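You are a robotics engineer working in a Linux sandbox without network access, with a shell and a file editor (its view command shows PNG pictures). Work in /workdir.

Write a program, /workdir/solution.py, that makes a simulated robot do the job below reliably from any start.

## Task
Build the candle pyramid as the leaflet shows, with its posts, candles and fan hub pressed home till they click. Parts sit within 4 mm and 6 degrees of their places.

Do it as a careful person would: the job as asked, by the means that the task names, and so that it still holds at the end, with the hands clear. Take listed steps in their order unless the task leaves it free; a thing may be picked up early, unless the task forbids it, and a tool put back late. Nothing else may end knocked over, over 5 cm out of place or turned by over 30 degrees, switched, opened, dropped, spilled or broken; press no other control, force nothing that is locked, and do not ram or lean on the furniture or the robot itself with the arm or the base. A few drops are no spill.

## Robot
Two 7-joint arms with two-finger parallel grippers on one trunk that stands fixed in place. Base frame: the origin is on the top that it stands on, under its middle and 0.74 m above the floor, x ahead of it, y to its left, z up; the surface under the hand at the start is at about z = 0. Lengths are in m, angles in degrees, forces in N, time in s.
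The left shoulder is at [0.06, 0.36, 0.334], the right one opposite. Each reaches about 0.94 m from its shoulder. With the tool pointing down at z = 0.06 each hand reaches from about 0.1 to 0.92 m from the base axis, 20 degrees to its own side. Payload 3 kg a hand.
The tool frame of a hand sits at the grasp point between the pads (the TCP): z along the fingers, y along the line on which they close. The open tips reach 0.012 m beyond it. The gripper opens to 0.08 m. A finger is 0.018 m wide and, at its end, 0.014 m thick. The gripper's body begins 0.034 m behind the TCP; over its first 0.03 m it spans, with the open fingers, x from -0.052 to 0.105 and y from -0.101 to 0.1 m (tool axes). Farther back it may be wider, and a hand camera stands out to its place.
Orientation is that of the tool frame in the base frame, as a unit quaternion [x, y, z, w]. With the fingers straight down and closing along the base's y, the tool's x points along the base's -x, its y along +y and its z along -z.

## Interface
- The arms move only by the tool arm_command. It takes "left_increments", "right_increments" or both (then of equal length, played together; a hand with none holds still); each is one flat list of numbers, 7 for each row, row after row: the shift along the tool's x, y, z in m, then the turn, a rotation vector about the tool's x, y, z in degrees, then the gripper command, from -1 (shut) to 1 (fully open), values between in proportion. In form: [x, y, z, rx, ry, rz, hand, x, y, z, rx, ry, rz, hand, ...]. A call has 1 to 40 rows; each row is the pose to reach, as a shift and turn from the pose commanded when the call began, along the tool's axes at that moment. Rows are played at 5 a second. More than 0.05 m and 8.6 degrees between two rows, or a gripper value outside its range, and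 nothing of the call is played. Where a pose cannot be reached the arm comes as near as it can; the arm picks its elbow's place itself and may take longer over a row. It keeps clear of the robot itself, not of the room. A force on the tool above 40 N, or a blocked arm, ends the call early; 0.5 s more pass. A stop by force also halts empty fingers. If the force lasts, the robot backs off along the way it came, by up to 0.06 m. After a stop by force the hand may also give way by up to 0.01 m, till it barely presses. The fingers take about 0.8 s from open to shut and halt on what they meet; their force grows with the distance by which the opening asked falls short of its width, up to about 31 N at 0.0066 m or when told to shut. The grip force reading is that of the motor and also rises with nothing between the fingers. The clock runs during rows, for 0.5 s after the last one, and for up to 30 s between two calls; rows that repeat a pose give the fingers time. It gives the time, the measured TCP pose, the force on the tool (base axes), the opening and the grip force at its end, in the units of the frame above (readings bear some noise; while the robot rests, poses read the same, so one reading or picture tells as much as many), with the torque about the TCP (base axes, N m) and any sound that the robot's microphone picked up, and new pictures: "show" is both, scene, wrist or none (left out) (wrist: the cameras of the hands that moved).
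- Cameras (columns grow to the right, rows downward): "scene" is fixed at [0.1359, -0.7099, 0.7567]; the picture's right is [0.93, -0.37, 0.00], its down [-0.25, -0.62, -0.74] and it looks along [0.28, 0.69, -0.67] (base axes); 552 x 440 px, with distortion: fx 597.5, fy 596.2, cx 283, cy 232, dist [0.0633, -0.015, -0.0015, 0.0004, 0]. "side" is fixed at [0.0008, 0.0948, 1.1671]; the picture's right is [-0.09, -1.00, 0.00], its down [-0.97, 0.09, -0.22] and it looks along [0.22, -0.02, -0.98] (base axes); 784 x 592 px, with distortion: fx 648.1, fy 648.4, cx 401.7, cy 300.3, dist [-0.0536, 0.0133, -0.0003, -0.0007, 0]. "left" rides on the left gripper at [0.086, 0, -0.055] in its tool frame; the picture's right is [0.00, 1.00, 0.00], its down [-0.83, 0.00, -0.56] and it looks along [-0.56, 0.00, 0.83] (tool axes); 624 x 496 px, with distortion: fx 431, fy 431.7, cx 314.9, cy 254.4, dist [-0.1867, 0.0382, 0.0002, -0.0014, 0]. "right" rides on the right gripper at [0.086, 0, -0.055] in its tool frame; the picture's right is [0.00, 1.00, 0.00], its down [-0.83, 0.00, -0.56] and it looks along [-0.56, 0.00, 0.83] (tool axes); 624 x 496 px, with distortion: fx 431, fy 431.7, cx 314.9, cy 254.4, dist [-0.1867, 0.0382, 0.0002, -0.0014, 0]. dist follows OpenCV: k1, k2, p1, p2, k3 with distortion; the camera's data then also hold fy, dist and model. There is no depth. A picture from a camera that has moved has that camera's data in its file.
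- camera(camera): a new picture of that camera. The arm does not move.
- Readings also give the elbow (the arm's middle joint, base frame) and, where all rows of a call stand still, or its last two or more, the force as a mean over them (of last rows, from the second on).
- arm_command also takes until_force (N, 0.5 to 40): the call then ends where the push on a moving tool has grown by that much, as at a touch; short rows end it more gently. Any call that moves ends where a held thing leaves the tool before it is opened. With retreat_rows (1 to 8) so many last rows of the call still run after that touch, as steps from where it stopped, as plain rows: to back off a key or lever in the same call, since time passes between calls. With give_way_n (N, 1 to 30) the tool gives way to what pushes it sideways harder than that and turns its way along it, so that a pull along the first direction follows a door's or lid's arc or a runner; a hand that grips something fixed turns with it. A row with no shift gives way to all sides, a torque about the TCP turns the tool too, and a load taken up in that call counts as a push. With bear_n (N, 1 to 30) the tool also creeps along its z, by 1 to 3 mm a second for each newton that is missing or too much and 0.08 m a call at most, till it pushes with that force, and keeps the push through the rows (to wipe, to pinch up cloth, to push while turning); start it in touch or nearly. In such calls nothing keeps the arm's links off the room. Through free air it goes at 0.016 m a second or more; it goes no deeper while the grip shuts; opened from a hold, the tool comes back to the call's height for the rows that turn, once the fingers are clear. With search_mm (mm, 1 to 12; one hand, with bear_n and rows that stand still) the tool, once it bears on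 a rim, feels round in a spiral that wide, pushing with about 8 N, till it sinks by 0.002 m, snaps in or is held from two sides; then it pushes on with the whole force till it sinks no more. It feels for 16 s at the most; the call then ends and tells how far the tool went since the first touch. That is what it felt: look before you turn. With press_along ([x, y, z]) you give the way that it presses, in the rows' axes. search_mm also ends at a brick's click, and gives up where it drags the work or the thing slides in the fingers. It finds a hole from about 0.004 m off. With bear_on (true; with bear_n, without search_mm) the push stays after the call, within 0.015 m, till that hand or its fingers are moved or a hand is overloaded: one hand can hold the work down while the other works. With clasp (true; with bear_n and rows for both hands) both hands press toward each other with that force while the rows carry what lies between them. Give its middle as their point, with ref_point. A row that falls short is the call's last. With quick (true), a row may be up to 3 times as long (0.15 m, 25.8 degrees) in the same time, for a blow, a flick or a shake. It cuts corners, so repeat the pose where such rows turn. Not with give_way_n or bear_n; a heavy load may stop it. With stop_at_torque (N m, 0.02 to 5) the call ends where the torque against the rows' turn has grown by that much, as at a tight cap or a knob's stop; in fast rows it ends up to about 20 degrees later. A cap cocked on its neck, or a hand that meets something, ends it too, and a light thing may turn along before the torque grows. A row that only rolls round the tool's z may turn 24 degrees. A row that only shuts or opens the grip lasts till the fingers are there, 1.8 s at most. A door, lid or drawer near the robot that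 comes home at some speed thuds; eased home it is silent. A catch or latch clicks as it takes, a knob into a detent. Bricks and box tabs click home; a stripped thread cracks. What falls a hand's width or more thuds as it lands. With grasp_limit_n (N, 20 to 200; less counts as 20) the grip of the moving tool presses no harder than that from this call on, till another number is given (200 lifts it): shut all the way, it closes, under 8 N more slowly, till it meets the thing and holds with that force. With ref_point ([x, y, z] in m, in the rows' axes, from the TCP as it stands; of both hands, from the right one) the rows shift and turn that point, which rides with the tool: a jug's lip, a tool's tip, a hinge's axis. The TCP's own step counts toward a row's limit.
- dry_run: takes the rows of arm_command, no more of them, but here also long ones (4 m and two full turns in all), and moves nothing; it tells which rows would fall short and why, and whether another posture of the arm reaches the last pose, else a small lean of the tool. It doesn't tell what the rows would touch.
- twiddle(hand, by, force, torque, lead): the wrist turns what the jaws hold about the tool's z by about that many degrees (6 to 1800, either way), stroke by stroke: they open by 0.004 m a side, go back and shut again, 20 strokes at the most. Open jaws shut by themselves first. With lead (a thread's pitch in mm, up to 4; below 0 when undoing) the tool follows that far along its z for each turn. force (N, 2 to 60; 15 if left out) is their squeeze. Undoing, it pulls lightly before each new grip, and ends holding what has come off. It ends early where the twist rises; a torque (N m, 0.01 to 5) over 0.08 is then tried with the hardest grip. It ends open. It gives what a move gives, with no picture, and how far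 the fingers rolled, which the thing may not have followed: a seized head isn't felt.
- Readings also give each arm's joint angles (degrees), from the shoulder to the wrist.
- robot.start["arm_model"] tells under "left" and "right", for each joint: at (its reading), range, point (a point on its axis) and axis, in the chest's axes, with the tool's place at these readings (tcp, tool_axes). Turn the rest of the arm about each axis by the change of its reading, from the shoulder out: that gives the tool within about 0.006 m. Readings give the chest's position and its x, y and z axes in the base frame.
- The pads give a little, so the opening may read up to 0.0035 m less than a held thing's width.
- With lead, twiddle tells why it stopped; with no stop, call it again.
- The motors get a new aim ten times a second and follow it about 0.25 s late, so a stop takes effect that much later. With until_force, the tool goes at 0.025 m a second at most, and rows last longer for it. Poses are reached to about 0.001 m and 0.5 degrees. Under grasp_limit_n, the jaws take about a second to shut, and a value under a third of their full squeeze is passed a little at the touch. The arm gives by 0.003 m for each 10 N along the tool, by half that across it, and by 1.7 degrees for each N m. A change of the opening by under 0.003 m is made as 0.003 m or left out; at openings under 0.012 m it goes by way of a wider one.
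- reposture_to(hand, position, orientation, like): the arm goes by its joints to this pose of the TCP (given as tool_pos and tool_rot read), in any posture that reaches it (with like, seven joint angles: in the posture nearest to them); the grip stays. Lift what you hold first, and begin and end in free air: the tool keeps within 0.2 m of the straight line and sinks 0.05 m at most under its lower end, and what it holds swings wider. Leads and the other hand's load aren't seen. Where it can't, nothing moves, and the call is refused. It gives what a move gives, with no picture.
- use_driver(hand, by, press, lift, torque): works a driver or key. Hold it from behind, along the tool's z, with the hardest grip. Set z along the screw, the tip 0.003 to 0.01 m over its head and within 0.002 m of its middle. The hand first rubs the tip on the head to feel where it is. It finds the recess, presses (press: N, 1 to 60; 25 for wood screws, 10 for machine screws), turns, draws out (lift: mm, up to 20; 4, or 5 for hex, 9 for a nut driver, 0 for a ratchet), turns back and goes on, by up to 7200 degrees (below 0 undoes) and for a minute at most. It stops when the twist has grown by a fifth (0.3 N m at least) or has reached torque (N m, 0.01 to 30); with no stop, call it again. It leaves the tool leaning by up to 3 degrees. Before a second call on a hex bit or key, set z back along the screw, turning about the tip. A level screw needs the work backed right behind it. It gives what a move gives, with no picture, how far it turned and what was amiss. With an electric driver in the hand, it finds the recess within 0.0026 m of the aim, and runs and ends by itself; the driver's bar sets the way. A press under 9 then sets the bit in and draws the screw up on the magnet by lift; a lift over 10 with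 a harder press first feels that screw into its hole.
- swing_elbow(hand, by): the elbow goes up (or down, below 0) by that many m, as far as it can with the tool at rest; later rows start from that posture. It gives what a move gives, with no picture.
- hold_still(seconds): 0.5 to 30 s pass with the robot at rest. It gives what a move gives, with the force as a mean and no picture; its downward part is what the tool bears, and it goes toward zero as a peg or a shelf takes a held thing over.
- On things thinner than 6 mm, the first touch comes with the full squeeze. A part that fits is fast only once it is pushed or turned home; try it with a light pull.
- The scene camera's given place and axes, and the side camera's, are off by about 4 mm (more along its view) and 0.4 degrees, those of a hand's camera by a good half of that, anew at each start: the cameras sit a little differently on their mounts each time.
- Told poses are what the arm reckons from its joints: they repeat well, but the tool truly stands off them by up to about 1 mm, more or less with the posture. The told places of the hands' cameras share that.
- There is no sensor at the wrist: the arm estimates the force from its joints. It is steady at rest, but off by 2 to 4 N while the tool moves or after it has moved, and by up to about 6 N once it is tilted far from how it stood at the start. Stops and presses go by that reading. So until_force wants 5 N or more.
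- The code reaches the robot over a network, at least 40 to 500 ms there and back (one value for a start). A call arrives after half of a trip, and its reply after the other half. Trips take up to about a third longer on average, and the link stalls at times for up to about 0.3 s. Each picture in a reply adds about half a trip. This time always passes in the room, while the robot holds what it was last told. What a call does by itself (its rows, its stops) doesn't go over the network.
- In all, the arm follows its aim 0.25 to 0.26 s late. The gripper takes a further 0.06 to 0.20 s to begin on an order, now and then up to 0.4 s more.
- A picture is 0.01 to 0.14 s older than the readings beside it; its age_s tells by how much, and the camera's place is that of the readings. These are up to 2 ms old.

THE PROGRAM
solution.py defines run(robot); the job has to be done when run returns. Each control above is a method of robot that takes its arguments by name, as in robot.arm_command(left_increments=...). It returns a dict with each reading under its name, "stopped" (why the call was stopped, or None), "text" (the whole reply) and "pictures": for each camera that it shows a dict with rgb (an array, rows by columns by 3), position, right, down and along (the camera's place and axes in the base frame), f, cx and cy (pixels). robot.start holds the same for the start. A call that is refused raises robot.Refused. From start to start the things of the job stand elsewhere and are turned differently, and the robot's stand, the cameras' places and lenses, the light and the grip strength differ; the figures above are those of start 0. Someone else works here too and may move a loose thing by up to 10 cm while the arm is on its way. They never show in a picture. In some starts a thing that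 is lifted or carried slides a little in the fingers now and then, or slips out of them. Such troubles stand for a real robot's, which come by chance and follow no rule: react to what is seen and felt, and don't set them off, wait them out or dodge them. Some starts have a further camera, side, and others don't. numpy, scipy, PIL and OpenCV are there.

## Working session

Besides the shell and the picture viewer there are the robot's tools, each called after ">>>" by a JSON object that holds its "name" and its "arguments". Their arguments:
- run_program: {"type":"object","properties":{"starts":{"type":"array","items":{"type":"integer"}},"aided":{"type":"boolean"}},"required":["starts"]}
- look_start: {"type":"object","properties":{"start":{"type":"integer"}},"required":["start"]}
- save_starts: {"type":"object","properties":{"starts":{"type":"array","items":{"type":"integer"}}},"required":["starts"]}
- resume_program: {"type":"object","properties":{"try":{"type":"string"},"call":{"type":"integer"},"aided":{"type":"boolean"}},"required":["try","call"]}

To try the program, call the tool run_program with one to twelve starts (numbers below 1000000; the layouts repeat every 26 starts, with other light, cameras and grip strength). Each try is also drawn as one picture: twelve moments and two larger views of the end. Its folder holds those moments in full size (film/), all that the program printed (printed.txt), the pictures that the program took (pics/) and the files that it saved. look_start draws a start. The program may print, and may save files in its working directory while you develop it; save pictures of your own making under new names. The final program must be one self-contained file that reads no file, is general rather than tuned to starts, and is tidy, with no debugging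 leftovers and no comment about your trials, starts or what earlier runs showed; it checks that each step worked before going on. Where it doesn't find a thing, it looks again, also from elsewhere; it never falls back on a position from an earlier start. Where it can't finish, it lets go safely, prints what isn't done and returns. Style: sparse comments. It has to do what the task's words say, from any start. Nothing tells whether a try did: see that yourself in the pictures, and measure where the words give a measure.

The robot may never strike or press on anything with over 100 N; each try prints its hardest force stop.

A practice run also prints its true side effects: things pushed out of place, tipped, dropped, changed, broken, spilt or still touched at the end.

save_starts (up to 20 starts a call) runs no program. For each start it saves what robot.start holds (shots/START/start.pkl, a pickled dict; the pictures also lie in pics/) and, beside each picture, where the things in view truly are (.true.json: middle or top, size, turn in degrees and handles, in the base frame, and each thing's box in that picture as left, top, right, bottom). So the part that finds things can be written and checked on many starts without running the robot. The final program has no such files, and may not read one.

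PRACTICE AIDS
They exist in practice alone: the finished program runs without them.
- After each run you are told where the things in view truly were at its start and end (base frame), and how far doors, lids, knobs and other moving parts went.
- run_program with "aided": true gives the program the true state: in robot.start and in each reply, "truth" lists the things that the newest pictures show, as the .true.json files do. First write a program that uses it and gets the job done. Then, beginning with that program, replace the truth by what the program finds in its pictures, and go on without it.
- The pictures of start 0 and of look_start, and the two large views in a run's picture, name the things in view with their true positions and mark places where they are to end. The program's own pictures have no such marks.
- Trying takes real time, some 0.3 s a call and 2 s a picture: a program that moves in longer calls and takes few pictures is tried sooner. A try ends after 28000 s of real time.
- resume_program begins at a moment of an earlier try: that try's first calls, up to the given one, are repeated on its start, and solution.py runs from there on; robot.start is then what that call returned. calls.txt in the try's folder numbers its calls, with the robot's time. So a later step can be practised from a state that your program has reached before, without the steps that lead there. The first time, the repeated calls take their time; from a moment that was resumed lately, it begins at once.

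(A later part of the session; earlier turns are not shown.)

```bash
cd /workdir && cat src/k_work.py
```

```text
# ---------------------------------------------------------------- taking and fitting parts

def seize(arm, thing, grasp):
    """Closes the fingers on a part from just in front of it; closes them anew if the part sticks askew."""
    tool, approach = thing.pose @ grasp.offered, arm.aim
    arm.glide(tool @ shift(z=-0.035), tool, speed=0.025, until_force=10)
    if apart(arm.measured, tool)[0] > 0.003:
        arm.glide(approach)
        raise thing.missed("was not reached, as the hand met something")
    for _ in range(3):
        if arm.grip(0) < grasp.width + 0.5 * MM and not arm.room.reply["stopped"]:
            break
        arm.grip(grasp.width + 0.005)
        arm.glide(tool, speed=0.025, until_force=10)
    if not (MM if grasp.rough else grasp.width - 0.004) < arm.grip(0) < grasp.width + 0.004:
        arm.grip(grasp.opening)
        arm.glide(approach)
        raise thing.missed("was missed by the fingers")
    arm.load, arm.hold, arm.anchor, thing.lost = thing, inv(grasp.shut), inv(grasp.shut), False


def take(thing, choice):
    arm, grasp = choice.arm, choice.grasp
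    thing.tried.append(thing.pose @ grasp.offered)
    if not arm.other.load:
        arm.other.park()
    arm.grip(grasp.opening)
    arm.travel(thing.pose @ grasp.offered @ shift(z=-APPROACH), choice.joints)
    check_there(arm.room, thing, arm.snap())
    seize(arm, thing, grasp)
    arm.errand, arm.failures, top = choice, 0, arm.aim[2, 3] + LIFT
    if thing.seat:
        draw_out(arm, thing)
    if arm.other.load:
        let_go(arm.other, APPROACH, 0)
    else:
        arm.rise_to(top)
    check_hold(arm, arm.snap())


def hand_over(giver):
    """Holds the load out and has the other hand take it by the pad by which it is fitted."""
    thing = giver.load
    giver.failures += 1
    giver.other.park()
    options = (choice for choice in takeovers(giver.other, thing, giver.errand.places)
               if hands_clear(giver.hold, giver.width, choice.grasp))
    for choice in itertools.islice(options, 6):
        if meeting := plan_meeting(giver, choice.grasp):
            pose, joints, choice.joints = meeting
            giver.travel(pose, joints)
            if not check_hold(giver, giver.snap()) and giver.hold_seen:
                raise Setback(f"the {thing.kind} slid in the fingers")
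            return take(thing, choice)
    raise Setback(f"the other hand can't take the {thing.kind} over")


def draw_out(arm, thing):
    """Eases a part out of its hole, squared up and rocking a little, so that it doesn't wedge."""
    upright, rise = righted(thing.pose), PARTS[thing.kind].depth + 3
    rocked = [shift(z=height * MM) @ upright @ turn("y", 0.8 * (-1) ** k) @ inv(arm.hold)
              for k, height in enumerate(np.arange(0, rise, 1.5))]
    thing.seat = None
    arm.glide(*rocked, speed=0.006)


def over(arm, place, height):
    """The tool pose that has the load so high over its place."""
    return shift(z=height) @ place.pose @ inv(arm.hold)


def offset_from(arm, place):
    return (arm.measured @ arm.hold - place.pose)[:3, 3]


def sight(arm, place):
    shot = arm.snap()
    if not check_hold(arm, shot) and (place.seat or arm.hold_seen):
        raise Setback(f"the {arm.load.kind} slid in the fingers")
    if place.seat:
        check_seat(arm.room, place.seat, [shot])


def likeliest_hole(touches):
    """How far a hole is off where it is seen, judged by the spots at which a part came to rest on its bevelled rim."""
    spots = np.array(list(itertools.product(np.arange(-4.5, 4.6, 0.25), repeat=2)))
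    odds = (1 + dot(spots, spots) / 4) ** -2
    if touches:
        touches = np.array(touches) / MM
        gaps = norm(spots[:, None] - touches[:, :2])
        rim = touches[:, 2] - np.minimum(gaps, 2)
        odds *= ((1 - np.exp(-gaps ** 4)) / (0.7 + (rim - rim.mean(1, keepdims=True)) ** 2)).prod(1)
    return spots[odds.argmax()] * MM


def insert(arm, place):
    """Lowers the load into its hole, feeling for that where it isn't quite as seen."""
    kind, touches = arm.load.kind, []
    home = 0.006 if PARTS[kind].clicks else 0.0025
    for attempt in range(11):
        if not arm.glide(over(arm, place, place.depth + 0.007), speed=0.025, until_force=12):
            raise Setback(f"the {kind} met something on its way down")
        sight(arm, place)
        arm.clicked, aside = False, shift(*likeliest_hole(touches))
        way = [aside @ over(arm, place, height) for height in np.linspace(place.depth + 0.005, -0.001, 4)]
        arm.glide(*way, speed=0.01, until_force=9 if attempt else 7)
        offset = offset_from(arm, place)
        if home < offset[2] < 0.008:
            arm.glide(way[-1], speed=0.006, until_force=12)
        if offset_from(arm, place)[2] < home + 0.002:
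            return
        touches += [offset] * int(offset[2] < place.depth + 0.004)
        arm.rise_to(way[0][2, 3], speed=0.03)
    raise Setback(f"the {kind} did not go in")


def press_home(arm):
    for force in (18, 26, 34):
        if not arm.clicked and arm.glide(shift(z=-0.005 - 0.0005 * force) @ arm.aim, speed=0.008, until_force=force):
            arm.rise_to(arm.measured[2, 3])
    return arm.clicked


def let_go(arm, back=0.025, up=0.045):
    thing, arm.load = arm.load, None
    arm.grip(arm.width + (0.004 if thing.kind == "vane" and thing.done else 0.008))
    clear = arm.aim @ shift(z=-back)
    arm.glide(clear, shift(z=up) @ clear, speed=0.05)


def put(arm, choice):
    thing, place, room = arm.load, choice.place, arm.room
    thing.tried.append(over(arm, place, 0))
    arm.failures += 1
    arm.other.park()
    arm.travel(over(arm, place, hover_height(place)), choice.joints)
    top = arm.aim[2, 3]
    try:
        sight(arm, place)
        arm.glide(over(arm, place, hover_height(place)))
        if place.seat:
            insert(arm, place)
        else:
            arm.glide(over(arm, place, -0.002), speed=0.02, until_force=8)
    except Setback:
        arm.rise_to(top)
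        raise
    thing.done = place.final_for(thing) and (not PARTS[thing.kind].clicks or press_home(arm))
    let_go(arm)
    if place.seat:
        thing.pose, thing.seat = place.pose, place.seat
        check_fitted(room, thing, [arm.snap()])


def deliver(arm):
    """Takes the load where it was meant to go; failing that, to another of its places or to a spare one."""
    thing, errand, planner = arm.load, arm.errand, Planner(arm, arm.load)
    if arm.failures >= 4 or errand.grasp.rough:
        return lay_down(arm)
    if not errand.place:
        return hand_over(arm)
    others = final_places(arm.room, thing.kind) if errand.place.final_for(thing) else []
    goals = [errand.places, others, spare_places(arm.room, thing)][min(arm.failures, 2):]
    choice = min((planner.to_put(arm.hold, places, 2.5 * MM) for places in goals),
                 key=lambda option: max(option.cost, errand.cost + 1.5))
    return put(arm, choice) if choice.arm and arm.hold_seen else lay_down(arm)


def lay_down(arm):
    """Lowers the load onto a free spot of the table just as it is held."""
    thing, pose = arm.load, arm.aim @ arm.hold
    places = table_places(arm.room, thing, pose)
    if arm.failures > 5 and arm.failures % 2 == 0:
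        places = [Place(None, shift(z=-apply(pose, thing.shape.corners)[:, 2].min()) @ pose)]
    for height in (0, 0.005, 0.015, 0.03):
        choice = Planner(arm, thing).to_put(arm.hold, [Place(None, shift(z=height) @ place.slot) for place in places])
        if choice.arm:
            put(arm, choice)
            raise thing.missed("was laid down, since it could not be fitted as it was held")
    arm.failures += 1
    raise Setback(f"there is no room to lay the {thing.kind} down")


def fetch(room, thing, places):
    if thing.seat is None and not inspect(room, thing):
        raise thing.missed()
    choice = plan_fetch(room, thing, places)
    if not choice.arm:
        thing.tried.append(np.eye(4))
        raise Setback(f"no grasp takes the {thing.kind} to its place")
    take(thing, choice)


# ---------------------------------------------------------------- the job

PATIENCE = 40  # steps in a row without a part fitted, after which the job is given up


def still_to_do(room):
    counts = {kind: WANTED[kind] - sum(thing.done and not thing.lost for thing in room.all(kind)) for kind in PARTS}
    return [kind for kind, count in counts.items() for _ in range(count)]


def advance(room, kind):
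    laden = [arm for arm in room.arms if arm.load]
    lost = [thing for thing in room.things if thing.lost and (thing.kind == kind or thing.kind not in PARTS)
            and not any(arm.load is thing for arm in laden)]
    if lost:
        find_again(room, lost[0])
    elif laden:
        deliver(laden[0])
    elif kind == "turntable" and (thing := hemmed_in(room)):
        fetch(room, thing, [])
    else:
        fetch(room, *next_pair(room, kind))
    if not still_to_do(room):
        review(room)


def build(room):
    steps, fewest = 0, np.inf
    while (todo := still_to_do(room)) and steps < PATIENCE:
        steps, fewest = (steps + 1) * (len(todo) >= fewest), min(fewest, len(todo))
        attempt(advance, room, todo[0])


def attempt(step, *arguments):
    try:
        step(*arguments)
    except Setback as setback:
        print(f"Setback: {setback}.")
        return False
    return True


def run(robot):
    room = Room(robot)
    if attempt(survey, room):
        build(room)
    for arm in room.arms * 4:
        attempt(lay_down if arm.load else Arm.park, arm)
    todo = still_to_do(room)
    print(f"Not fitted: {', '.join(todo)}." if todo else "The pyramid is built.")
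```

```bash
cd /workdir && cat src/i_plan.py
```

```text
# ---------------------------------------------------------------- choosing grasps and places

@dataclass
class Pad:
    """A spot of a part that the fingers can close on, in millimetres."""
    point: tuple
    width: float
    slack: float = 8  # how far short of the spot they may stay
    azimuths: range = range(0, 360, 30)


@dataclass
class Part:
    """How a kind of part is held and where it goes."""
    pad: Pad
    other_pad: Pad  # by which it is held out to the other hand
    seat: str
    slots: list
    period: int  # the turn after which it fits its place again
    depth: float  # how many millimetres it goes in
    clicks: bool = False


# in the leaflet's order
PARTS = {
    "turntable": Part(Pad((0, 0, 183), 5.8), Pad((0, 0, 102), 13), "base", [shift(z=4 * MM)], 30, 18),
    "post": Part(Pad((0, 0, 131), 15), Pad((0, 0, 62), 13), "base",
                 [shift(*hole * MM, 10 * MM) for hole in POST_HOLES], 30, 12, True),
    "bridge": Part(Pad((0, 0, 19.5), 33, 5, range(15, 360, 30)), Pad((0, 42, 4), 21, 5, range(90, 360, 180)), "base",
                   [shift(z=147 * MM)], 120, 57),
    "candle": Part(Pad((0, 0, 58), 14), Pad((0, 0, 18), 14), "base",
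                   [shift(*hole * MM, 10 * MM) for hole in CANDLE_HOLES], 15, 12, True),
    "hub": Part(Pad((0, 0, 28.5), 14), Pad((0, 0, 4), 62, 14, range(30, 360, 60)), "turntable",
                [shift(z=185.5 * MM)], 30, 15, True),
    "vane": Part(Pad((7.2, 0, 14), 12, 4, range(0, 360, 180)), Pad((0, 0, -10.5), 5.8, 4, range(0, 360, 90)), "hub",
                 HUB_SLOTS, 360, 11.5),
}
APPROACH, LIFT = 0.06, 0.05
DETOUR = 3.0  # the cost of taking a part a second time


@dataclass
class Place:
    seat: Thing
    slot: np.ndarray
    depth: float = 0.0

    @property
    def pose(self):
        return self.seat.pose @ self.slot if self.seat else self.slot

    def final_for(self, thing):
        return self.seat is not None and self.seat.kind == PARTS[thing.kind].seat


@dataclass
class Grasp:
    """The tool's pose in a thing's frame as the fingers come round it, and once they have squared it."""
    cost: float
    offered: np.ndarray
    shut: np.ndarray
    width: float
    opening: float
    rough: bool = False


@dataclass
class Choice:
    cost: float = np.inf
    joints: np.ndarray = None
    arm: Arm = None
    grasp: Grasp = None
    place: Place = None
    places: list = ()


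def free_places(room, kind, seat, slots):
    part, taken = PARTS[kind], [thing.pose for thing in room.all(kind) if thing.seat is seat]
    return [Place(seat, slot @ turn("z", yaw), part.depth * MM) for slot in slots
            if all(apart(seat.pose @ slot, pose)[0] > 0.012 for pose in taken) for yaw in range(0, 360, part.period)]


def final_places(room, kind):
    return free_places(room, kind, room.the(PARTS[kind].seat), PARTS[kind].slots)


def spare_places(room, thing):
    """Places where a part can wait to be taken in a better way: its holes in the rack, or free spots on the table."""
    store, slots = STORES.get(thing.kind, (None, []))
    if store == "rack" and room.the(store):
        return free_places(room, thing.kind, room.the(store), slots)
    return table_places(room, thing, resting("vane", 10.8, -18) if thing.kind == "vane" else RESTS[thing.kind][0][0])


def table_places(room, thing, lie):
    others = np.vstack([room.fence] + [other.skin for other in room.things if other is not thing])
    clearance = np.minimum(cKDTree(others[:, :2]).query(room.bare[:, :2])[0], 0.12)
    shoulder = next((arm for arm in room.arms if arm.load), nearest_arms(room, thing.middle)[0]).chain.points[1]
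    merit = 10 * (clearance + np.minimum(norm(room.bare - room.the("base").middle), 0.3))
    merit -= 3 * np.abs(norm((room.bare - shoulder)[:, :2]) - 0.42) + 0.3 * norm(room.bare - thing.middle)
    spots = []
    for spot in room.bare[np.argsort(-merit)]:
        if len(spots) < 3 and all(norm(spot - other) > 0.1 for other in spots):
            spots.append(spot)
    lie = shift(*-apply(lie, thing.shape.middle)[:2], MM - apply(lie, thing.shape.corners)[:, 2].min()) @ lie
    return [Place(None, shift(*spot) @ turn("z", yaw) @ lie) for spot in spots for yaw in range(0, 360, 30)]


def hover_height(place):
    """How far over its place a part is clear of the pyramid, wherever that may have been pushed."""
    return max(place.depth + 0.06, 0.235 - place.pose[2, 3]) if place.seat else 0.06


def skews(thing, pad):
    """Turns that the closing fingers take out of a vane, so that the hand needn't follow them: cost, turn, width."""
    if pad is not PARTS["vane"].pad or thing.seat or thing.pose[2, 3] > LIFT:
        return [(0, np.eye(4), 0)]
    aslant = np.clip(np.degrees(np.arctan2(thing.pose[2, 1], thing.pose[2, 2])), -32, 32)
    block = shift(4 * MM, 0, 10 * MM)
    return [(2 * abs(share - 0.75) + abs(yaw) / 12, block @ turn("XZ", (-share * aslant, yaw)) @ inv(block),
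             0.2 * abs(share * aslant) + 0.4 * abs(yaw))
            for share in ((0.75, 1, 0.4, 0) if abs(aslant) > 8 else (0.75,)) for yaw in (0, 14, -14, 28, -28)]


def grasps(thing, pad):
    """All ways to take a thing by one of its pads, the surest first."""
    part, found, skewed = PARTS[thing.kind], [], skews(thing, pad)
    downhill = bearing(thing.pose[2]) if tilt_of(thing.pose) > 8 and pad.azimuths == Pad.azimuths else 0
    for azimuth, pitch, shallow in itertools.product(pad.azimuths, range(-165, 181, 15), range(4)):
        aligned = shift(*np.array(pad.point) * MM) @ turn("ZY", (azimuth + downhill, 180 + pitch))
        shut = aligned @ shift(z=-(3 + shallow / 3 * pad.slack) * MM)
        slant = 180 - tilt_of(thing.pose @ shut)
        cost = 0.8 * (pitch != 0) + abs(pitch) / 30 + 0.3 * (thing.kind == "vane" and azimuth == 0)
        cost = 0.8 * shallow + (cost if pad is part.pad else slant / 60)
        if slant < 73 and box_gaps(apply(inv(shut), thing.shape.skin), (pad.width + 4) * MM).min() > 0:
            found += [Grasp(cost + extra + (margin < 12), skew @ shut, shut, pad.width * MM,
                            (pad.width + margin + wider) * MM) for margin in (12, 6) for extra, skew, wider in skewed]
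    return sorted(found, key=lambda grasp: grasp.cost)


def pinches(thing):
    """Rough grasps anywhere on a part, good enough to lift it out of a tight spot; the surest first."""
    rng, skin, found = np.random.default_rng(len(thing.tried)), thing.skin, []
    for point, angles in zip(rng.choice(skin, 9000), rng.uniform((0, -35, 120), (360, 35, 240), (9000, 3))):
        tool = shift(*point) @ turn("ZXY", angles) @ shift(z=rng.uniform(-0.008, 0))
        x, y, z = apply(inv(tool), skin).T
        gripped = (np.abs(x) < 0.009) & (z < 0.0115)
        upper, front, back = (y[gripped & half] for half in (z < 0.009, x > 0, x < 0))
        if len(front) and len(back) and np.ptp(y[gripped]) < min(np.ptp(upper) + MM, 0.068):
            width, askew = np.ptp(y[gripped]), abs(front.max() - back.max()) + abs(front.min() - back.min())
            tool = inv(thing.pose) @ tool @ shift(y=y[gripped].min() + width / 2)
            cost = askew / 0.004 + norm(tool[:3, 3] - thing.shape.middle) / 0.025 + abs(angles[1]) / 30
            if askew < 0.022 and box_gaps(apply(inv(tool), thing.shape.skin), width + 0.008).min() > 0:
                found.append(Grasp(cost, tool, tool, width, width + 0.008, rough=True))
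    return sorted(found, key=lambda grasp: grasp.cost)


def handicap(kind, hold):
    """How ill a hold suits fitting: by the very fingertips, far aslant, or so that the camera sees the part end on."""
    pad = np.array(PARTS[kind].pad.point) * MM
    x, _, z = apply(hold, pad) / MM
    end_on = max(unit(apply(inv(hold), MOUNT[:3, 3]) - pad)[2], 0) ** 10
    slender = kind in ("post", "candle") or kind == "vane" and hold[1, 1] > 0
    shallow, aslant = np.hypot(x, max(z - 3, 0)) / PARTS[kind].pad.slack, (180 - tilt_of(hold)) / 50
    return 2 * shallow ** 3 + aslant ** 4 + 4 * end_on * slender


class Planner:
    """Weighs the ways in which one arm can take a thing and put it somewhere."""

    def __init__(self, arm, thing):
        self.arm, self.thing, self.known = arm, thing, {}
        self.width = arm.width if arm.load else (PARTS[thing.kind].pad.width - 1) * MM
        self.round_thing = Obstacles(arm, [thing], PARKED)
        threaded = arm.room.all("turntable") if thing.kind == "bridge" else []
        self.round_place = Obstacles(arm, [thing, *threaded], PARKED)

    def effort(self, obstacles, poses, opening, slack=0.0, wary=1.0):
        """How awkward and how tight a way through the poses is, and the posture to begin it in."""
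        fingers = body = np.inf
        for pose in poses[::-1]:
            fingers, body = np.minimum((fingers, body), obstacles.hand_gaps(pose, opening))
            if fingers < 0.3 * MM - slack or body < 3 * MM - slack:
                return np.inf, None
        postures = self.arm.chain.postures(np.array([*poses[:2], poses[-1]]), 8)
        costs = self.arm.chain.strain(postures).max(0)
        usable = np.argsort(costs)[:12]
        links = obstacles.link_gaps(np.nan_to_num(postures[:, usable]).reshape(-1, 7)).reshape(3, -1).min(0)
        costs = costs[usable] + np.where(links < 0.004, np.inf, 2 * np.maximum(0, 1 - links / 0.03) ** 2)
        tight = 2 * max(0, 1 - body / 0.015) ** 2 + wary * max(0, 1 - fingers / 0.0035) ** 2
        repeats = sum(np.less(apart(poses[-1], tried), (0.02, 16)).all() for tried in self.thing.tried)
        return costs.min() + tight + 0.7 * repeats ** 2, postures[0, usable[costs.argmin()]]

    def to_take(self, grasp):
        tool = self.thing.pose @ grasp.offered
        poses = [tool @ shift(z=-APPROACH), shift(z=LIFT) @ tool, tool @ shift(z=-APPROACH / 2), tool]
        return self.effort(self.round_thing, poses, grasp.opening, wary=6)

    def to_put(self, hold, places, slack=0.0):
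        best, tool_in_thing, awkward = Choice(), inv(hold), handicap(self.thing.kind, hold)
        for place in places:
            tool, height = place.pose @ tool_in_thing, hover_height(place)
            key = (tool.round(4) + 0.0).tobytes()
                poses = [shift(z=height * share) @ tool for share in (1, 0.6, 0.35, 0.15)] + [tool @ shift(z=-0.025), tool]
                self.known[key] = self.effort(self.round_place, poses, self.width, slack)
            cost, joints = self.known[key]
            if cost + awkward * bool(place.seat) < best.cost:
                best = Choice(cost + awkward * bool(place.seat), joints, self.arm, None, place)
        return best


def plan_moves(room, thing, goals, limit):
    """For each list of places, the arm and the grasp that get a thing there most easily, at a cost under the limit."""
    planners, best = [Planner(arm, thing) for arm in nearest_arms(room, thing.middle)], [Choice(limit)] * len(goals)
    for grasp, planner in itertools.product(grasps(thing, PARTS[thing.kind].pad), planners):
        if all(grasp.cost + 0.3 > choice.cost or not places for choice, places in zip(best, goals)):
            break
        taking, joints = planner.to_take(grasp)
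        for k, places in enumerate(goals):
            if grasp.cost + taking + 0.1 < best[k].cost:
                putting = planner.to_put(inv(grasp.shut), places)
                choice = Choice(grasp.cost + taking + putting.cost, joints, planner.arm, grasp, putting.place, places)
                best[k] = choice if choice.cost < best[k].cost else best[k]
    return best


def plan_move(room, thing, places, limit=30.0):
    return plan_moves(room, thing, [places], limit)[0]


def takeovers(arm, thing, places):
    """The ways in which an arm could take a part out of the other hand and put it down, the easiest first."""
    planner, spare, found = Planner(arm, thing), spare_places(arm.room, thing), []
    for grasp in grasps(Thing(thing.kind, shift(z=1)), PARTS[thing.kind].pad):
        if grasp.cost < 2.2:
            for extra, goal in ((0, places), (2 * DETOUR, spare[::3])):
                putting = planner.to_put(inv(grasp.shut), goal)
                found.append(Choice(extra + grasp.cost + putting.cost, None, arm, grasp, putting.place, goal))
    return sorted((choice for choice in found if choice.place), key=lambda choice: choice.cost)


def hands_clear(hold, width, grasp):
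    """Whether a hand can make a grasp, and see what it grasps, while the other one has that hold on the part."""
    other = inv(hold @ grasp.offered)
    palm = np.c_[apply(other, PALM[:, :3]), PALM[:, 3]]
    between = norm(palm[:, None, :3] - PALM[:, :3]) - palm[:, 3:] - PALM[:, 3]
    fingers = apply(other, np.vstack([fingers_shape(round(width / MM) + wider).skin for wider in (0, 8)]))
    hidden = shaded(palm, MOUNT[:3, 3] - UP * APPROACH, np.zeros((1, 3)))[0]
    return between.min() > BERTH + 0.008 and box_gaps(fingers, grasp.opening).min() > 0.004 and not hidden


def plan_relay(room, thing, places, limit):
    """The way to take a part by its other pad so that the other hand can take it over, at a cost under the limit."""
    best = Choice(limit)
    for arm in room.arms if limit > 1 else []:
        planner, seconds = Planner(arm, thing), takeovers(arm.other, thing, places)
        for grasp in grasps(thing, PARTS[thing.kind].other_pad):
            if seconds and grasp.cost + seconds[0].cost < best.cost:
                taking, joints = planner.to_take(grasp)
                for second in seconds:
                    cost = grasp.cost + taking + second.cost
                    if cost < best.cost and hands_clear(inv(grasp.shut), grasp.width, second.grasp):
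                        best = Choice(cost, joints, arm, grasp, None, places)
    return best


def plan_meeting(giver, grasp):
    """Where one hand holds its load out for the other's grasp: its pose, its posture and the other's; or None."""
    thing, taker, own = giver.load, giver.other, inv(giver.hold)
    facing = Rotation.align_vectors([(0, -giver.side, 0)], [own[:3, 2] - grasp.shut[:3, 2]])[0].as_matrix()
    turns = np.array([turn("ZY", angles) for angles in itertools.product((-30, 0, 30), range(0, 360, 20))])
    spots = np.array([shift(*spot) for spot in itertools.product((0.35, 0.48, 0.6), (-0.2, 0, 0.2), (0.2, 0.3, 0.42))])
    poses = (spots[:, None] @ turns).reshape(-1, 4, 4) @ rigid(facing) @ shift(*-grasp.shut[:3, 3])
    costs = 3 * poses[:, 2, 3] + (norm(poses[:, :2, 3] - giver.room.the("base").middle[:2]) < 0.2)
    for arm, tool in ((giver, own), (taker, grasp.shut)):
        costs += arm.chain.strain(arm.chain.postures(poses @ tool, 12)).min(1)
    planners = Planner(giver, thing), Planner(taker, thing)
    for pose in poses[np.argsort(costs)[:np.isfinite(costs).sum()]]:
        given, taken = ([pose @ tool @ shift(z=-back) for back in (0, APPROACH)] for tool in (own, grasp.shut))
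        giving, joints = planners[0].effort(planners[0].round_thing, given, WIDE)
        if giving < 2.5 and planners[0].round_thing.load_gap(thing.shape, pose) > 0.03:
            taking, other_joints = planners[1].effort(Obstacles(taker, [thing], joints), taken[::-1], grasp.opening, 0.004)
            if taking < 5:
                return given[0], joints, other_joints
    return None


def plan_rescue(room, thing):
    """The surest way to get hold of a part at all."""
    best = Choice()
    for grasp, planner in itertools.product(pinches(thing), [Planner(arm, thing) for arm in room.arms]):
        if grasp.cost < best.cost:
            taking, joints = planner.to_take(grasp)
            best = Choice(grasp.cost + taking, joints, planner.arm, grasp) if grasp.cost + taking < best.cost else best
    return best


def plan_fetch(room, thing, places):
    """The way to take a part to its places or, where that is much easier, to a spare place or to the other hand."""
    best, before = plan_move(room, thing, places), thing.pose
    cost = best.cost
    first = plan_move(room, thing, spare_places(room, thing), cost - DETOUR)
    if first.arm:
        thing.pose = first.place.pose
        second = plan_move(room, thing, places, min(cost - DETOUR - first.cost, 8 if places else 0))
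        thing.pose = before
        if second.arm or not best.arm:
            best, cost = first, first.cost + DETOUR + second.cost
    relay = plan_relay(room, thing, places, cost - 2 * DETOUR)
    return relay if relay.arm else best if best.arm else plan_rescue(room, thing)


def next_pair(room, kind):
    """The part to fit next and its places, chosen so that the other parts and holes pair up well too."""
    things, part = [thing for thing in room.all(kind) if not thing.done], PARTS[kind]
    holes = [places for slot in part.slots if (places := free_places(room, kind, room.the(part.seat), [slot]))]
    holes += [[Place(thing.seat, slot, part.depth * MM)] for thing in things for slot in part.slots
              if thing.seat and thing.seat.kind == part.seat and apart(thing.seat.pose @ slot, thing.pose)[0] < 0.012]
    costs = np.array([[choice.cost + len(thing.tried) for choice in plan_moves(room, thing, holes, 6)]
                      for thing in things])
    fallen = np.array([[thing.seat is None and 0 < len(thing.tried) < 4] for thing in things])
    row, column = min(zip(*linear_sum_assignment(costs ** 2)), key=(costs - 20 * fallen).__getitem__)
    return things[row], holes[column]


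def hemmed_in(room):
    """A loose part that would be hard to take once the pyramid stands, or None."""
    base, fence = room.the("base"), room.fence
    seats = {"base": base.pose, "turntable": base.pose, "hub": base.pose @ shift(z=HUB_HEIGHT)}
    pyramid = np.vstack([apply(seats[part.seat] @ turn("z", yaw) @ slot, SHAPES[kind].skin[::4])
                         for kind, part in PARTS.items() for slot in part.slots for yaw in (0, 30 * (kind == "vane"))])
    for thing in room.all("hub", "vane"):
        if not (thing.seat or thing.lost or len(thing.tried) > 1) and norm(thing.middle - base.middle) < 0.3:
            room.fence = np.r_[fence, pyramid]
            later = plan_move(room, thing, spare_places(room, thing), 4)
            room.fence = fence
            if not later.arm:
                return thing
    return None


def nearest_arms(room, point):
    return sorted(room.arms, key=lambda arm: norm(arm.chain.points[1] - point))
```

```bash
cd /workdir && cat src/j_see.py src/g_arm.py
```

```text
# ---------------------------------------------------------------- keeping track of things

def refit(room, thing, shots, spread, starts=None, reaches=(24, 8), least=0.3, alone=False):
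    """Fits a thing, with all that is plugged into it, from each of the starts; keeps the best pose if it is good."""
    shape, blockers = room.compound(thing), room.blockers(thing)
    if alone:
        shape, blockers = thing.shape, [(other.shape, other.pose) for other in room.things if other is not thing]
    fits = [fit(shape, start, shots, spread, shift(*start[:3, 3]) if thing.seat else None, reaches, blockers)
            for start in ([thing.pose] if starts is None else starts)]
    best = max(fits, key=lambda found: found.quality + 30 * min(apply(found.pose, shape.corners)[:, 2].min() + 2 * MM, 0))
    if best.quality > least:
        room.move(thing, best.pose)
    return best.quality > least


def views_of(room, point, distance, thing, count=2, **options):
    shots = []
    for arm in sorted(nearest_arms(room, point), key=lambda arm: bool(arm.load)):
        if len(shots) < count:
            arm.other.park()
        while len(shots) < count and (shot := arm.look_at(point, distance, unlike=shots, thing=thing, **options)):
            shots.append(shot)
    return shots


def inspect(room, thing):
    """Takes a close look at a thing; tells whether it is where it was thought to be."""
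    standing = thing.kind in ("post", "candle") and abs(thing.pose[2, 2]) > 0.8
    shots = views_of(room, thing.middle, 0.12 + 1.7 * room.compound(thing).radius, thing,
                     slants=(35, 50) if standing else (0, 20, 35))
    if standing and thing.seat and thing.seat.kind == "rack":
        return refit(room, thing, shots, leeway(1.5, 0.7, 3, 1), leanings(righted(thing.pose, UP * 0.006)), least=0.27)
    starts = [thing.pose @ twin for twin in (np.eye(4), *TWINS.get(thing.kind, ()))]
    return refit(room, thing, shots, leeway(4, 3, 5, 4), starts, least=0.33 if thing.kind == "post" else 0.38)


def check_there(room, thing, shot):
    """Makes sure that a part still is where the hand is about to take it, and measures it once more."""
    if thing.seat and not refit(room, thing.seat, [shot], leeway(2.5, 0.7, 0.15, 1), least=0.25):
        raise thing.seat.missed()
    aloft = any(arm.load for arm in room.arms)
    spread = leeway(0.7, 0.2, 1, 1) if thing.seat else leeway(1.5, 1.5, 1, 1) if aloft else leeway(2, 0.7, 0.5, 1.5)
    if not refit(room, thing, [shot], spread, least=0.26 if thing.kind == "post" else 0.35):
        raise thing.missed()


def strays(room, kind, shots, spot):
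    """Poses in which the pictures show a part that has come to rest on or against other things."""
    shape, known = SHAPES[kind], room.blockers(None)
    fits = [fit(shape, pose, shots, leeway(3, 3, 7, 7), None, (14, 6), known)
            for pose in stray_guesses(shape, shots, known, spot)[:30]]
    fits = sorted((found for found in fits if found.quality > 0.38), key=lambda found: -found.evidence)
    return [(found.pose, None) for found in fits[:1]]


def find_again(room, thing):
    """Looks for a lost thing where it was, then round that spot, then over the whole table."""
    if thing.middle[2] > 0 and inspect(room, thing):
        return note_found(thing)
    spot, shots = thing.middle * (1, 1, 0), []
    table = [np.array([x, y * side, 0]) for targets in SURVEYS for side in (1, -1) for x, y in targets]
    for target in [spot, *sorted(table, key=lambda point: norm(point - spot))]:
        views = views_of(room, target, 0.42, thing, 2 if shots else 4)
        shots = shots[-4:] + views
        known, room.things = room.things, [other for other in room.things if not other.rides_on(thing)]
        found = list(sightings(room, thing.kind, shots, Chart(shots, room.blockers(None), 4 * MM)))[:2] if views else []
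        found += strays(room, thing.kind, views, target) if thing.kind in PARTS and len(views) > 1 else []
        room.things = known
        for pose, thing.seat in found:
            room.move(thing, pose)
            if inspect(room, thing):
                return note_found(thing)
    raise Setback(f"the {thing.kind} is nowhere to be seen")


def note_found(thing):
    thing.lost, thing.done = False, thing.done and seated(thing)
    if not seated(thing, 0.008, 22):
        thing.seat = None


def seated(thing, distance=0.003, tilt=6):
    """Whether a part stands in one of its seat's holes."""
    if not thing.seat:
        return False
    slots = PARTS[thing.kind].slots if thing.seat.kind == PARTS[thing.kind].seat else STORES[thing.kind][1]
    local = inv(thing.seat.pose) @ thing.pose
    return tilt_of(local) < tilt and min(apart(local, slot)[0] for slot in slots) < distance


def check_hold(arm, shot):
    """Measures how the load sits in the fingers; tells whether that is much as it was at the last look."""
    thing, before = arm.load, arm.hold
    pads, blockers = shot.tool @ shift(z=3 * MM), arm.room.blockers(thing)
    spread = np.r_[0.8 * MM, 0.5 * MM, 2 * MM, np.radians([1.5, 4, 1])]

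    def fit_from(pose, looser=1):
        return fit(thing.shape, pose, [shot], spread * (looser, 1, 1, 1, 1, 1), pads, (24, 8), blockers)

    best = fit_from(shot.tool @ arm.anchor)
    slid = [fit_from(pads @ shift(z=slide) @ turn("y", pitch) @ inv(pads) @ shot.tool @ before, 2.5)
            for slide in (-0.005, 0, 0.005, 0.01) for pitch in (-22, -11, 0, 11, 22)]
    slid = fit_from(max(slid, key=lambda found: found.evidence).pose, 2.5)
    if slid.quality > 1.12 * best.quality and slid.evidence > best.evidence + 7:
        best, arm.anchor = slid, inv(shot.tool) @ slid.pose
    arm.hold_seen = best.quality > 0.28
    if arm.hold_seen:
        arm.hold, thing.pose = inv(shot.tool) @ best.pose, best.pose
    return arm.hold_seen and np.less(apart(inv(before), inv(arm.hold)), (0.004, 5)).all()


def levelled(pose, height):
    return shift(z=height - pose[2, 3]) @ righted(pose)


def check_seat(room, seat, shots):
    """Measures where a seat stands; for the hub, which spins freely, also how it is turned."""
    stand = next(thing for thing in room.things if thing.seat is None and seat.rides_on(thing))
    if seat.kind == "hub":
        spun = [levelled(seat.pose, HUB_HEIGHT) @ turn("z", yaw) for yaw in range(0, 360, 12)]
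        found = any(refit(room, seat, shots, leeway(1.5, 0.7, 0.3, 4), starts, least=0.27) for starts in (spun[:1], spun))
        refit(room, seat, shots, leeway(1.5, 0.7, 0.3, 3), [levelled(seat.pose, HUB_HEIGHT)], (8,), 0.35, alone=True)
    else:
        found = refit(room, stand, shots, leeway(2.5, 0.7, 0.1, 1.5), [levelled(stand.pose, 0)])
    if not found:
        raise stand.missed()


def check_fitted(room, thing, shots):
    """Makes sure that a part is seen standing in its place."""
    check_seat(room, thing.seat, shots)
    nominal = thing.pose
    if not refit(room, thing, shots, leeway(0.5, 1, 1, 2), least=0.25) or not seated(thing):
        raise thing.missed("is not in its place")
    if thing.kind == "turntable":  # it leans in its bearing until the bridge sets it upright
        thing.pose = nominal


def review(room):
    """Looks at the finished fan, whose vanes only rest in their holes."""
    hub = room.the("hub")
    shots = views_of(room, hub.middle, 0.3, hub)
    for vane in room.all("vane"):
        check_fitted(room, vane, shots)


# ---------------------------------------------------------------- moving an arm

WIDE = 0.08
PARKED = np.radians([-50, -25, 0, 125, 0, 80, -20])
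SWEEP = np.array([0.6, 0.6, 0.5, 0.5, 0.3, 0.3, 0.15])  # how far a radian of each joint moves the hand


def floats(values):
    return [float(value) for value in np.ravel(values)]


def shortest_way(nodes, clear):
    """The shortest chain of clear legs from the first posture to the second, by way of any of the others."""
    lengths = norm((np.array(nodes)[:, None] - nodes) * SWEEP) + 0.15 * (1 - np.eye(len(nodes)))
    queue, reached = [(0.0, 0.0, [0])], set()
    while queue:
        _, length, way = heapq.heappop(queue)
        if way[-1] in reached or len(way) > 1 and not clear(nodes[way[-2]], nodes[way[-1]]):
            continue
        if way[-1] == 1:
            return [nodes[k] for k in way[1:]]
        reached.add(way[-1])
        for k, total in enumerate(length + lengths[way[-1]]):
            heapq.heappush(queue, (total + lengths[k, 1], total, [*way, k]))
    return None


class Arm:
    def __init__(self, room, hand):
        self.room, self.hand, self.side = room, hand, 1 if hand == "left" else -1
        self.chain, self.lens = Chain(room.reply, hand), Lens()
        self.aim, self.opening = self.measured, WIDE
        self.load, self.hold, self.anchor, self.hold_seen = None, None, None, False
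        self.errand, self.failures, self.clicked, self.base_views = None, 0, False, []

    @property
    def other(self):
        return self.room.arms[self is self.room.arms[0]]

    def reading(self, name):
        return np.array(self.room.reply[f"{self.hand}_{name}"], float)

    @property
    def measured(self):
        return rigid(Rotation.from_quat(self.reading("tool_rot")).as_matrix(), self.reading("tool_pos"))

    @property
    def joints(self):
        return np.radians(self.reading("joint angles"))

    @property
    def width(self):
        return float(self.reading("gripper_width"))

    @property
    def fingers(self):
        return fingers_shape(round(self.width / MM))

    def body(self, joints):
        """The arm and its hand as balls: x, y, z and radius."""
        return np.c_[self.chain.balls(joints), self.chain.radii]

    def snap(self):
        shot = Shot(self.room.robot.camera(camera=self.hand)["pictures"][self.hand], self.lens)
        shot.blockers = [(self.fingers, shot.tool), (self.other.fingers, self.other.measured)]
        shot.balls = np.r_[self.body(self.joints)[self.chain.links <= 4], self.other.body(self.other.joints)]
        return shot

    def note(self, reply, pose):
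        """Takes in the reply to a move; tells whether the move ran to its end."""
        self.room.reply, stopped = reply, reply["stopped"]
        self.clicked |= any(sound in str(reply.get("heard")) for sound in ("snap", "click"))
        self.aim = self.measured if stopped else pose
        if thing := self.load:
            thing.pose = self.measured @ self.hold
            if "left the tool" in str(stopped):
                self.room.reply = self.room.robot.hold_still(seconds=1)
            if self.width < MM:
                self.load = None
                raise thing.missed("slipped out of the fingers")
        return not stopped

    def play(self, poses, **options):
        """Sends one row for each pose; tells whether all of them were played."""
        twists = np.array([to_twist(inv(self.aim) @ pose) for pose in poses])
        rows = np.c_[twists[:, :3], np.degrees(twists[:, 3:]), np.full(len(poses), 2 * self.opening / WIDE - 1)]
        return self.note(self.room.robot.arm_command(**{f"{self.hand}_increments": floats(rows)}, **options), poses[-1])

    def glide(self, *goals, speed=0.15, rest=0, **options):
        """Moves along straight lines through the goals; tells whether the tool got there."""
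        poses = []
        for start, goal in zip((self.aim, *goals), goals):
            distance, angle = apart(start, goal)
            count = int(max(distance / speed * 5, angle / 7)) + 1
            poses += [start @ from_twist(to_twist(inv(start) @ goal) * k / count) for k in range(1, count + 1)]
        poses += poses[-1:] * rest
        return all(self.play(poses[k:k + 40], **options) for k in range(0, len(poses), 40)) and self.arrived()

    def rise_to(self, height, speed=0.06):
        self.glide(shift(z=height - self.aim[2, 3]) @ self.aim, speed=speed)

    def arrived(self):
        distance, angle = apart(self.aim, self.measured)
        if distance < 0.012 and angle < 3:
            return True
        self.aim = self.measured
        return False

    def grip(self, opening):
        self.opening = opening
        self.play([self.aim])
        return self.width

    def gap(self, obstacles, joints):
        """The room left round arm, hand and load in each of the postures."""
        gaps = obstacles.link_gaps(joints)
        for k, pose in enumerate(self.chain.tool(joints)):
            gaps[k] = min(gaps[k], *obstacles.hand_gaps(pose, self.width))
            if self.load:
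                gaps[k] = min(gaps[k], obstacles.load_gap(self.load.shape, pose @ self.hold))
        return gaps

    def route(self, goal):
        """Postures that lead to the goal, as far clear of everything as can be had; None if there are none."""
        obstacles, ends, rng = Obstacles(self), np.array([self.joints, goal]), np.random.default_rng(0)
        end_gaps, end_poses = self.gap(obstacles, ends), self.chain.tool(ends)
        end_gaps = np.minimum(0.7 * end_gaps, end_gaps - MM)
        nodes = [*ends] + [np.r_[q[0], np.radians([-15, 0, 105, 0, 80]), q[6]] for q in (*ends, ends.mean(0))]
        for end, pose in zip(ends, end_poses):
            away = [shift(z=lift) @ pose for lift in (0.04, 0.1, 0.2, 0.3)] + [pose @ shift(z=-0.07)]
            nodes += [node for step in away if (node := self.chain.nearest(step, end)) is not None]

        def clear(a, b):
            path = np.linspace(a, b, 3 + int(np.abs(a - b) @ SWEEP / (0.008 + margin)))
            leads = norm(self.chain.tool(path)[:, None, :3, 3] - end_poses[:, :3, 3])
            wanted = np.minimum(end_gaps + 5 * margin * leads, margin).min(1)
            return all(self.gap(obstacles, path[k:k + 1])[0] > wanted[k] for k in rng.permutation(len(path)))

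        for margin in (0.022, 0.012, 0.006):
            if route := shortest_way(nodes, clear):
                return route
            scattered = rng.choice(nodes, 120) + rng.normal(size=(120, 7)) * rng.uniform(0.05, 0.5, (120, 1))
            scattered = scattered[np.isfinite(self.chain.strain(scattered))]
            nodes += list(scattered[self.gap(obstacles, scattered) > 0.02][:30])
        return None

    def reposture(self, pose, joints):
        reply = self.room.robot.reposture_to(hand=self.hand, position=floats(pose[:3, 3]), like=floats(np.degrees(joints)),
                                             orientation=floats(Rotation.from_matrix(pose[:3, :3]).as_quat()))
        return self.note(reply, pose) and self.arrived()

    def swing(self, pose, joints, splits=3):
        """Moves the joints straight to a posture, in legs short enough for the tool to stay near a straight line."""
        path = np.linspace(self.joints, joints, 9)
        way = self.chain.tool(path)
        places = way[:, :3, 3]
        astray, sag = norm(places - np.linspace(*places[::8], 9)).max(), places[::8, 2].min() - places[:, 2].min()
        if astray < 0.15 and sag < 0.03:
            with contextlib.suppress(self.room.robot.Refused):
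                return self.reposture(pose, joints)
        if splits:
            return self.swing(way[4], path[4], splits - 1) and self.swing(pose, joints, splits - 1)
        return self.glide(way[4], pose)

    def travel(self, pose, joints=None):
        """Takes the tool to a pose through free air, in the posture nearest to the given one."""
        goal = self.chain.nearest(pose, self.joints if joints is None else joints)
        route = goal is not None and self.route(goal)
        if not route:
            raise Setback(f"the {self.hand} arm found no way to {pose[:3, 3].round(2)}")
        for target, node in zip([*map(self.chain.tool, route[:-1]), pose], route):
            before = self.aim, self.joints
            if not self.swing(target, node):
                self.swing(*before)
                raise Setback(f"the {self.hand} arm was held up on its way to {pose[:3, 3].round(2)}")

    def park(self):
        if norm(self.chain.tool(PARKED)[:3, 3] - self.measured[:3, 3]) > 0.03:
            self.travel(self.chain.tool(PARKED), PARKED)

    def vantages(self, target, distance, slants=(0, 20, 35), unlike=(), rolled=False, thing=None):
        """Tool poses and postures from which the camera sees a point, the handy ones first."""
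        cameras = shift(*target) @ np.array([turn("ZYZ", (heading, 180 + slant, roll)) for slant in slants
                                             for heading in range(0, 360, 45 if slant else 360)
                                             for roll in range(0, 360, 30)]) @ shift(z=-distance) @ turn("x", -5)
        poses, sights, obstacles = cameras @ inv(MOUNT), unit(cameras[:, :3, 3] - target), Obstacles(self)
        postures = self.chain.postures(poses, 10)
        costs = self.chain.strain(postures) + 0.15 * np.nan_to_num(norm(postures - self.joints))
        costs += 2 * (1 - sights[:, 2:])
        for shot in unlike:
            costs += 3 * np.exp(-(norm(sights - unit(shot.eye - target)) / 0.4) ** 2)[:, None]
            costs += rolled * 0.6 * (cameras[:, :3, 0] @ shot.pose[:3, 0])[:, None]
        for k in np.argsort(costs.min(1))[:np.isfinite(costs.min(1)).sum()]:
            joints, eye = postures[k, costs[k].argmin()], cameras[k][:3, 3]
            balls = np.r_[self.body(joints)[self.chain.links <= 4], obstacles.other]
            near = target + level(circle(0.025, 6), 0)
            hidden = shaded(balls, eye, near)
            for shape, pose in self.room.blockers(thing):
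                hidden |= shape.hides(apply(inv(pose), eye), apply(inv(pose), near + 0.02 * sights[k]), 0)
            if hidden.mean() < 0.4 and self.gap(obstacles, joints[None])[0] > 0.024:
                yield poses[k], joints

    def look_at(self, target, distance, **options):
        for pose, joints in itertools.islice(self.vantages(np.array(target), distance, **options), 4):
            with contextlib.suppress(Setback):
                self.travel(pose, joints)
                return self.snap()
        return None
```

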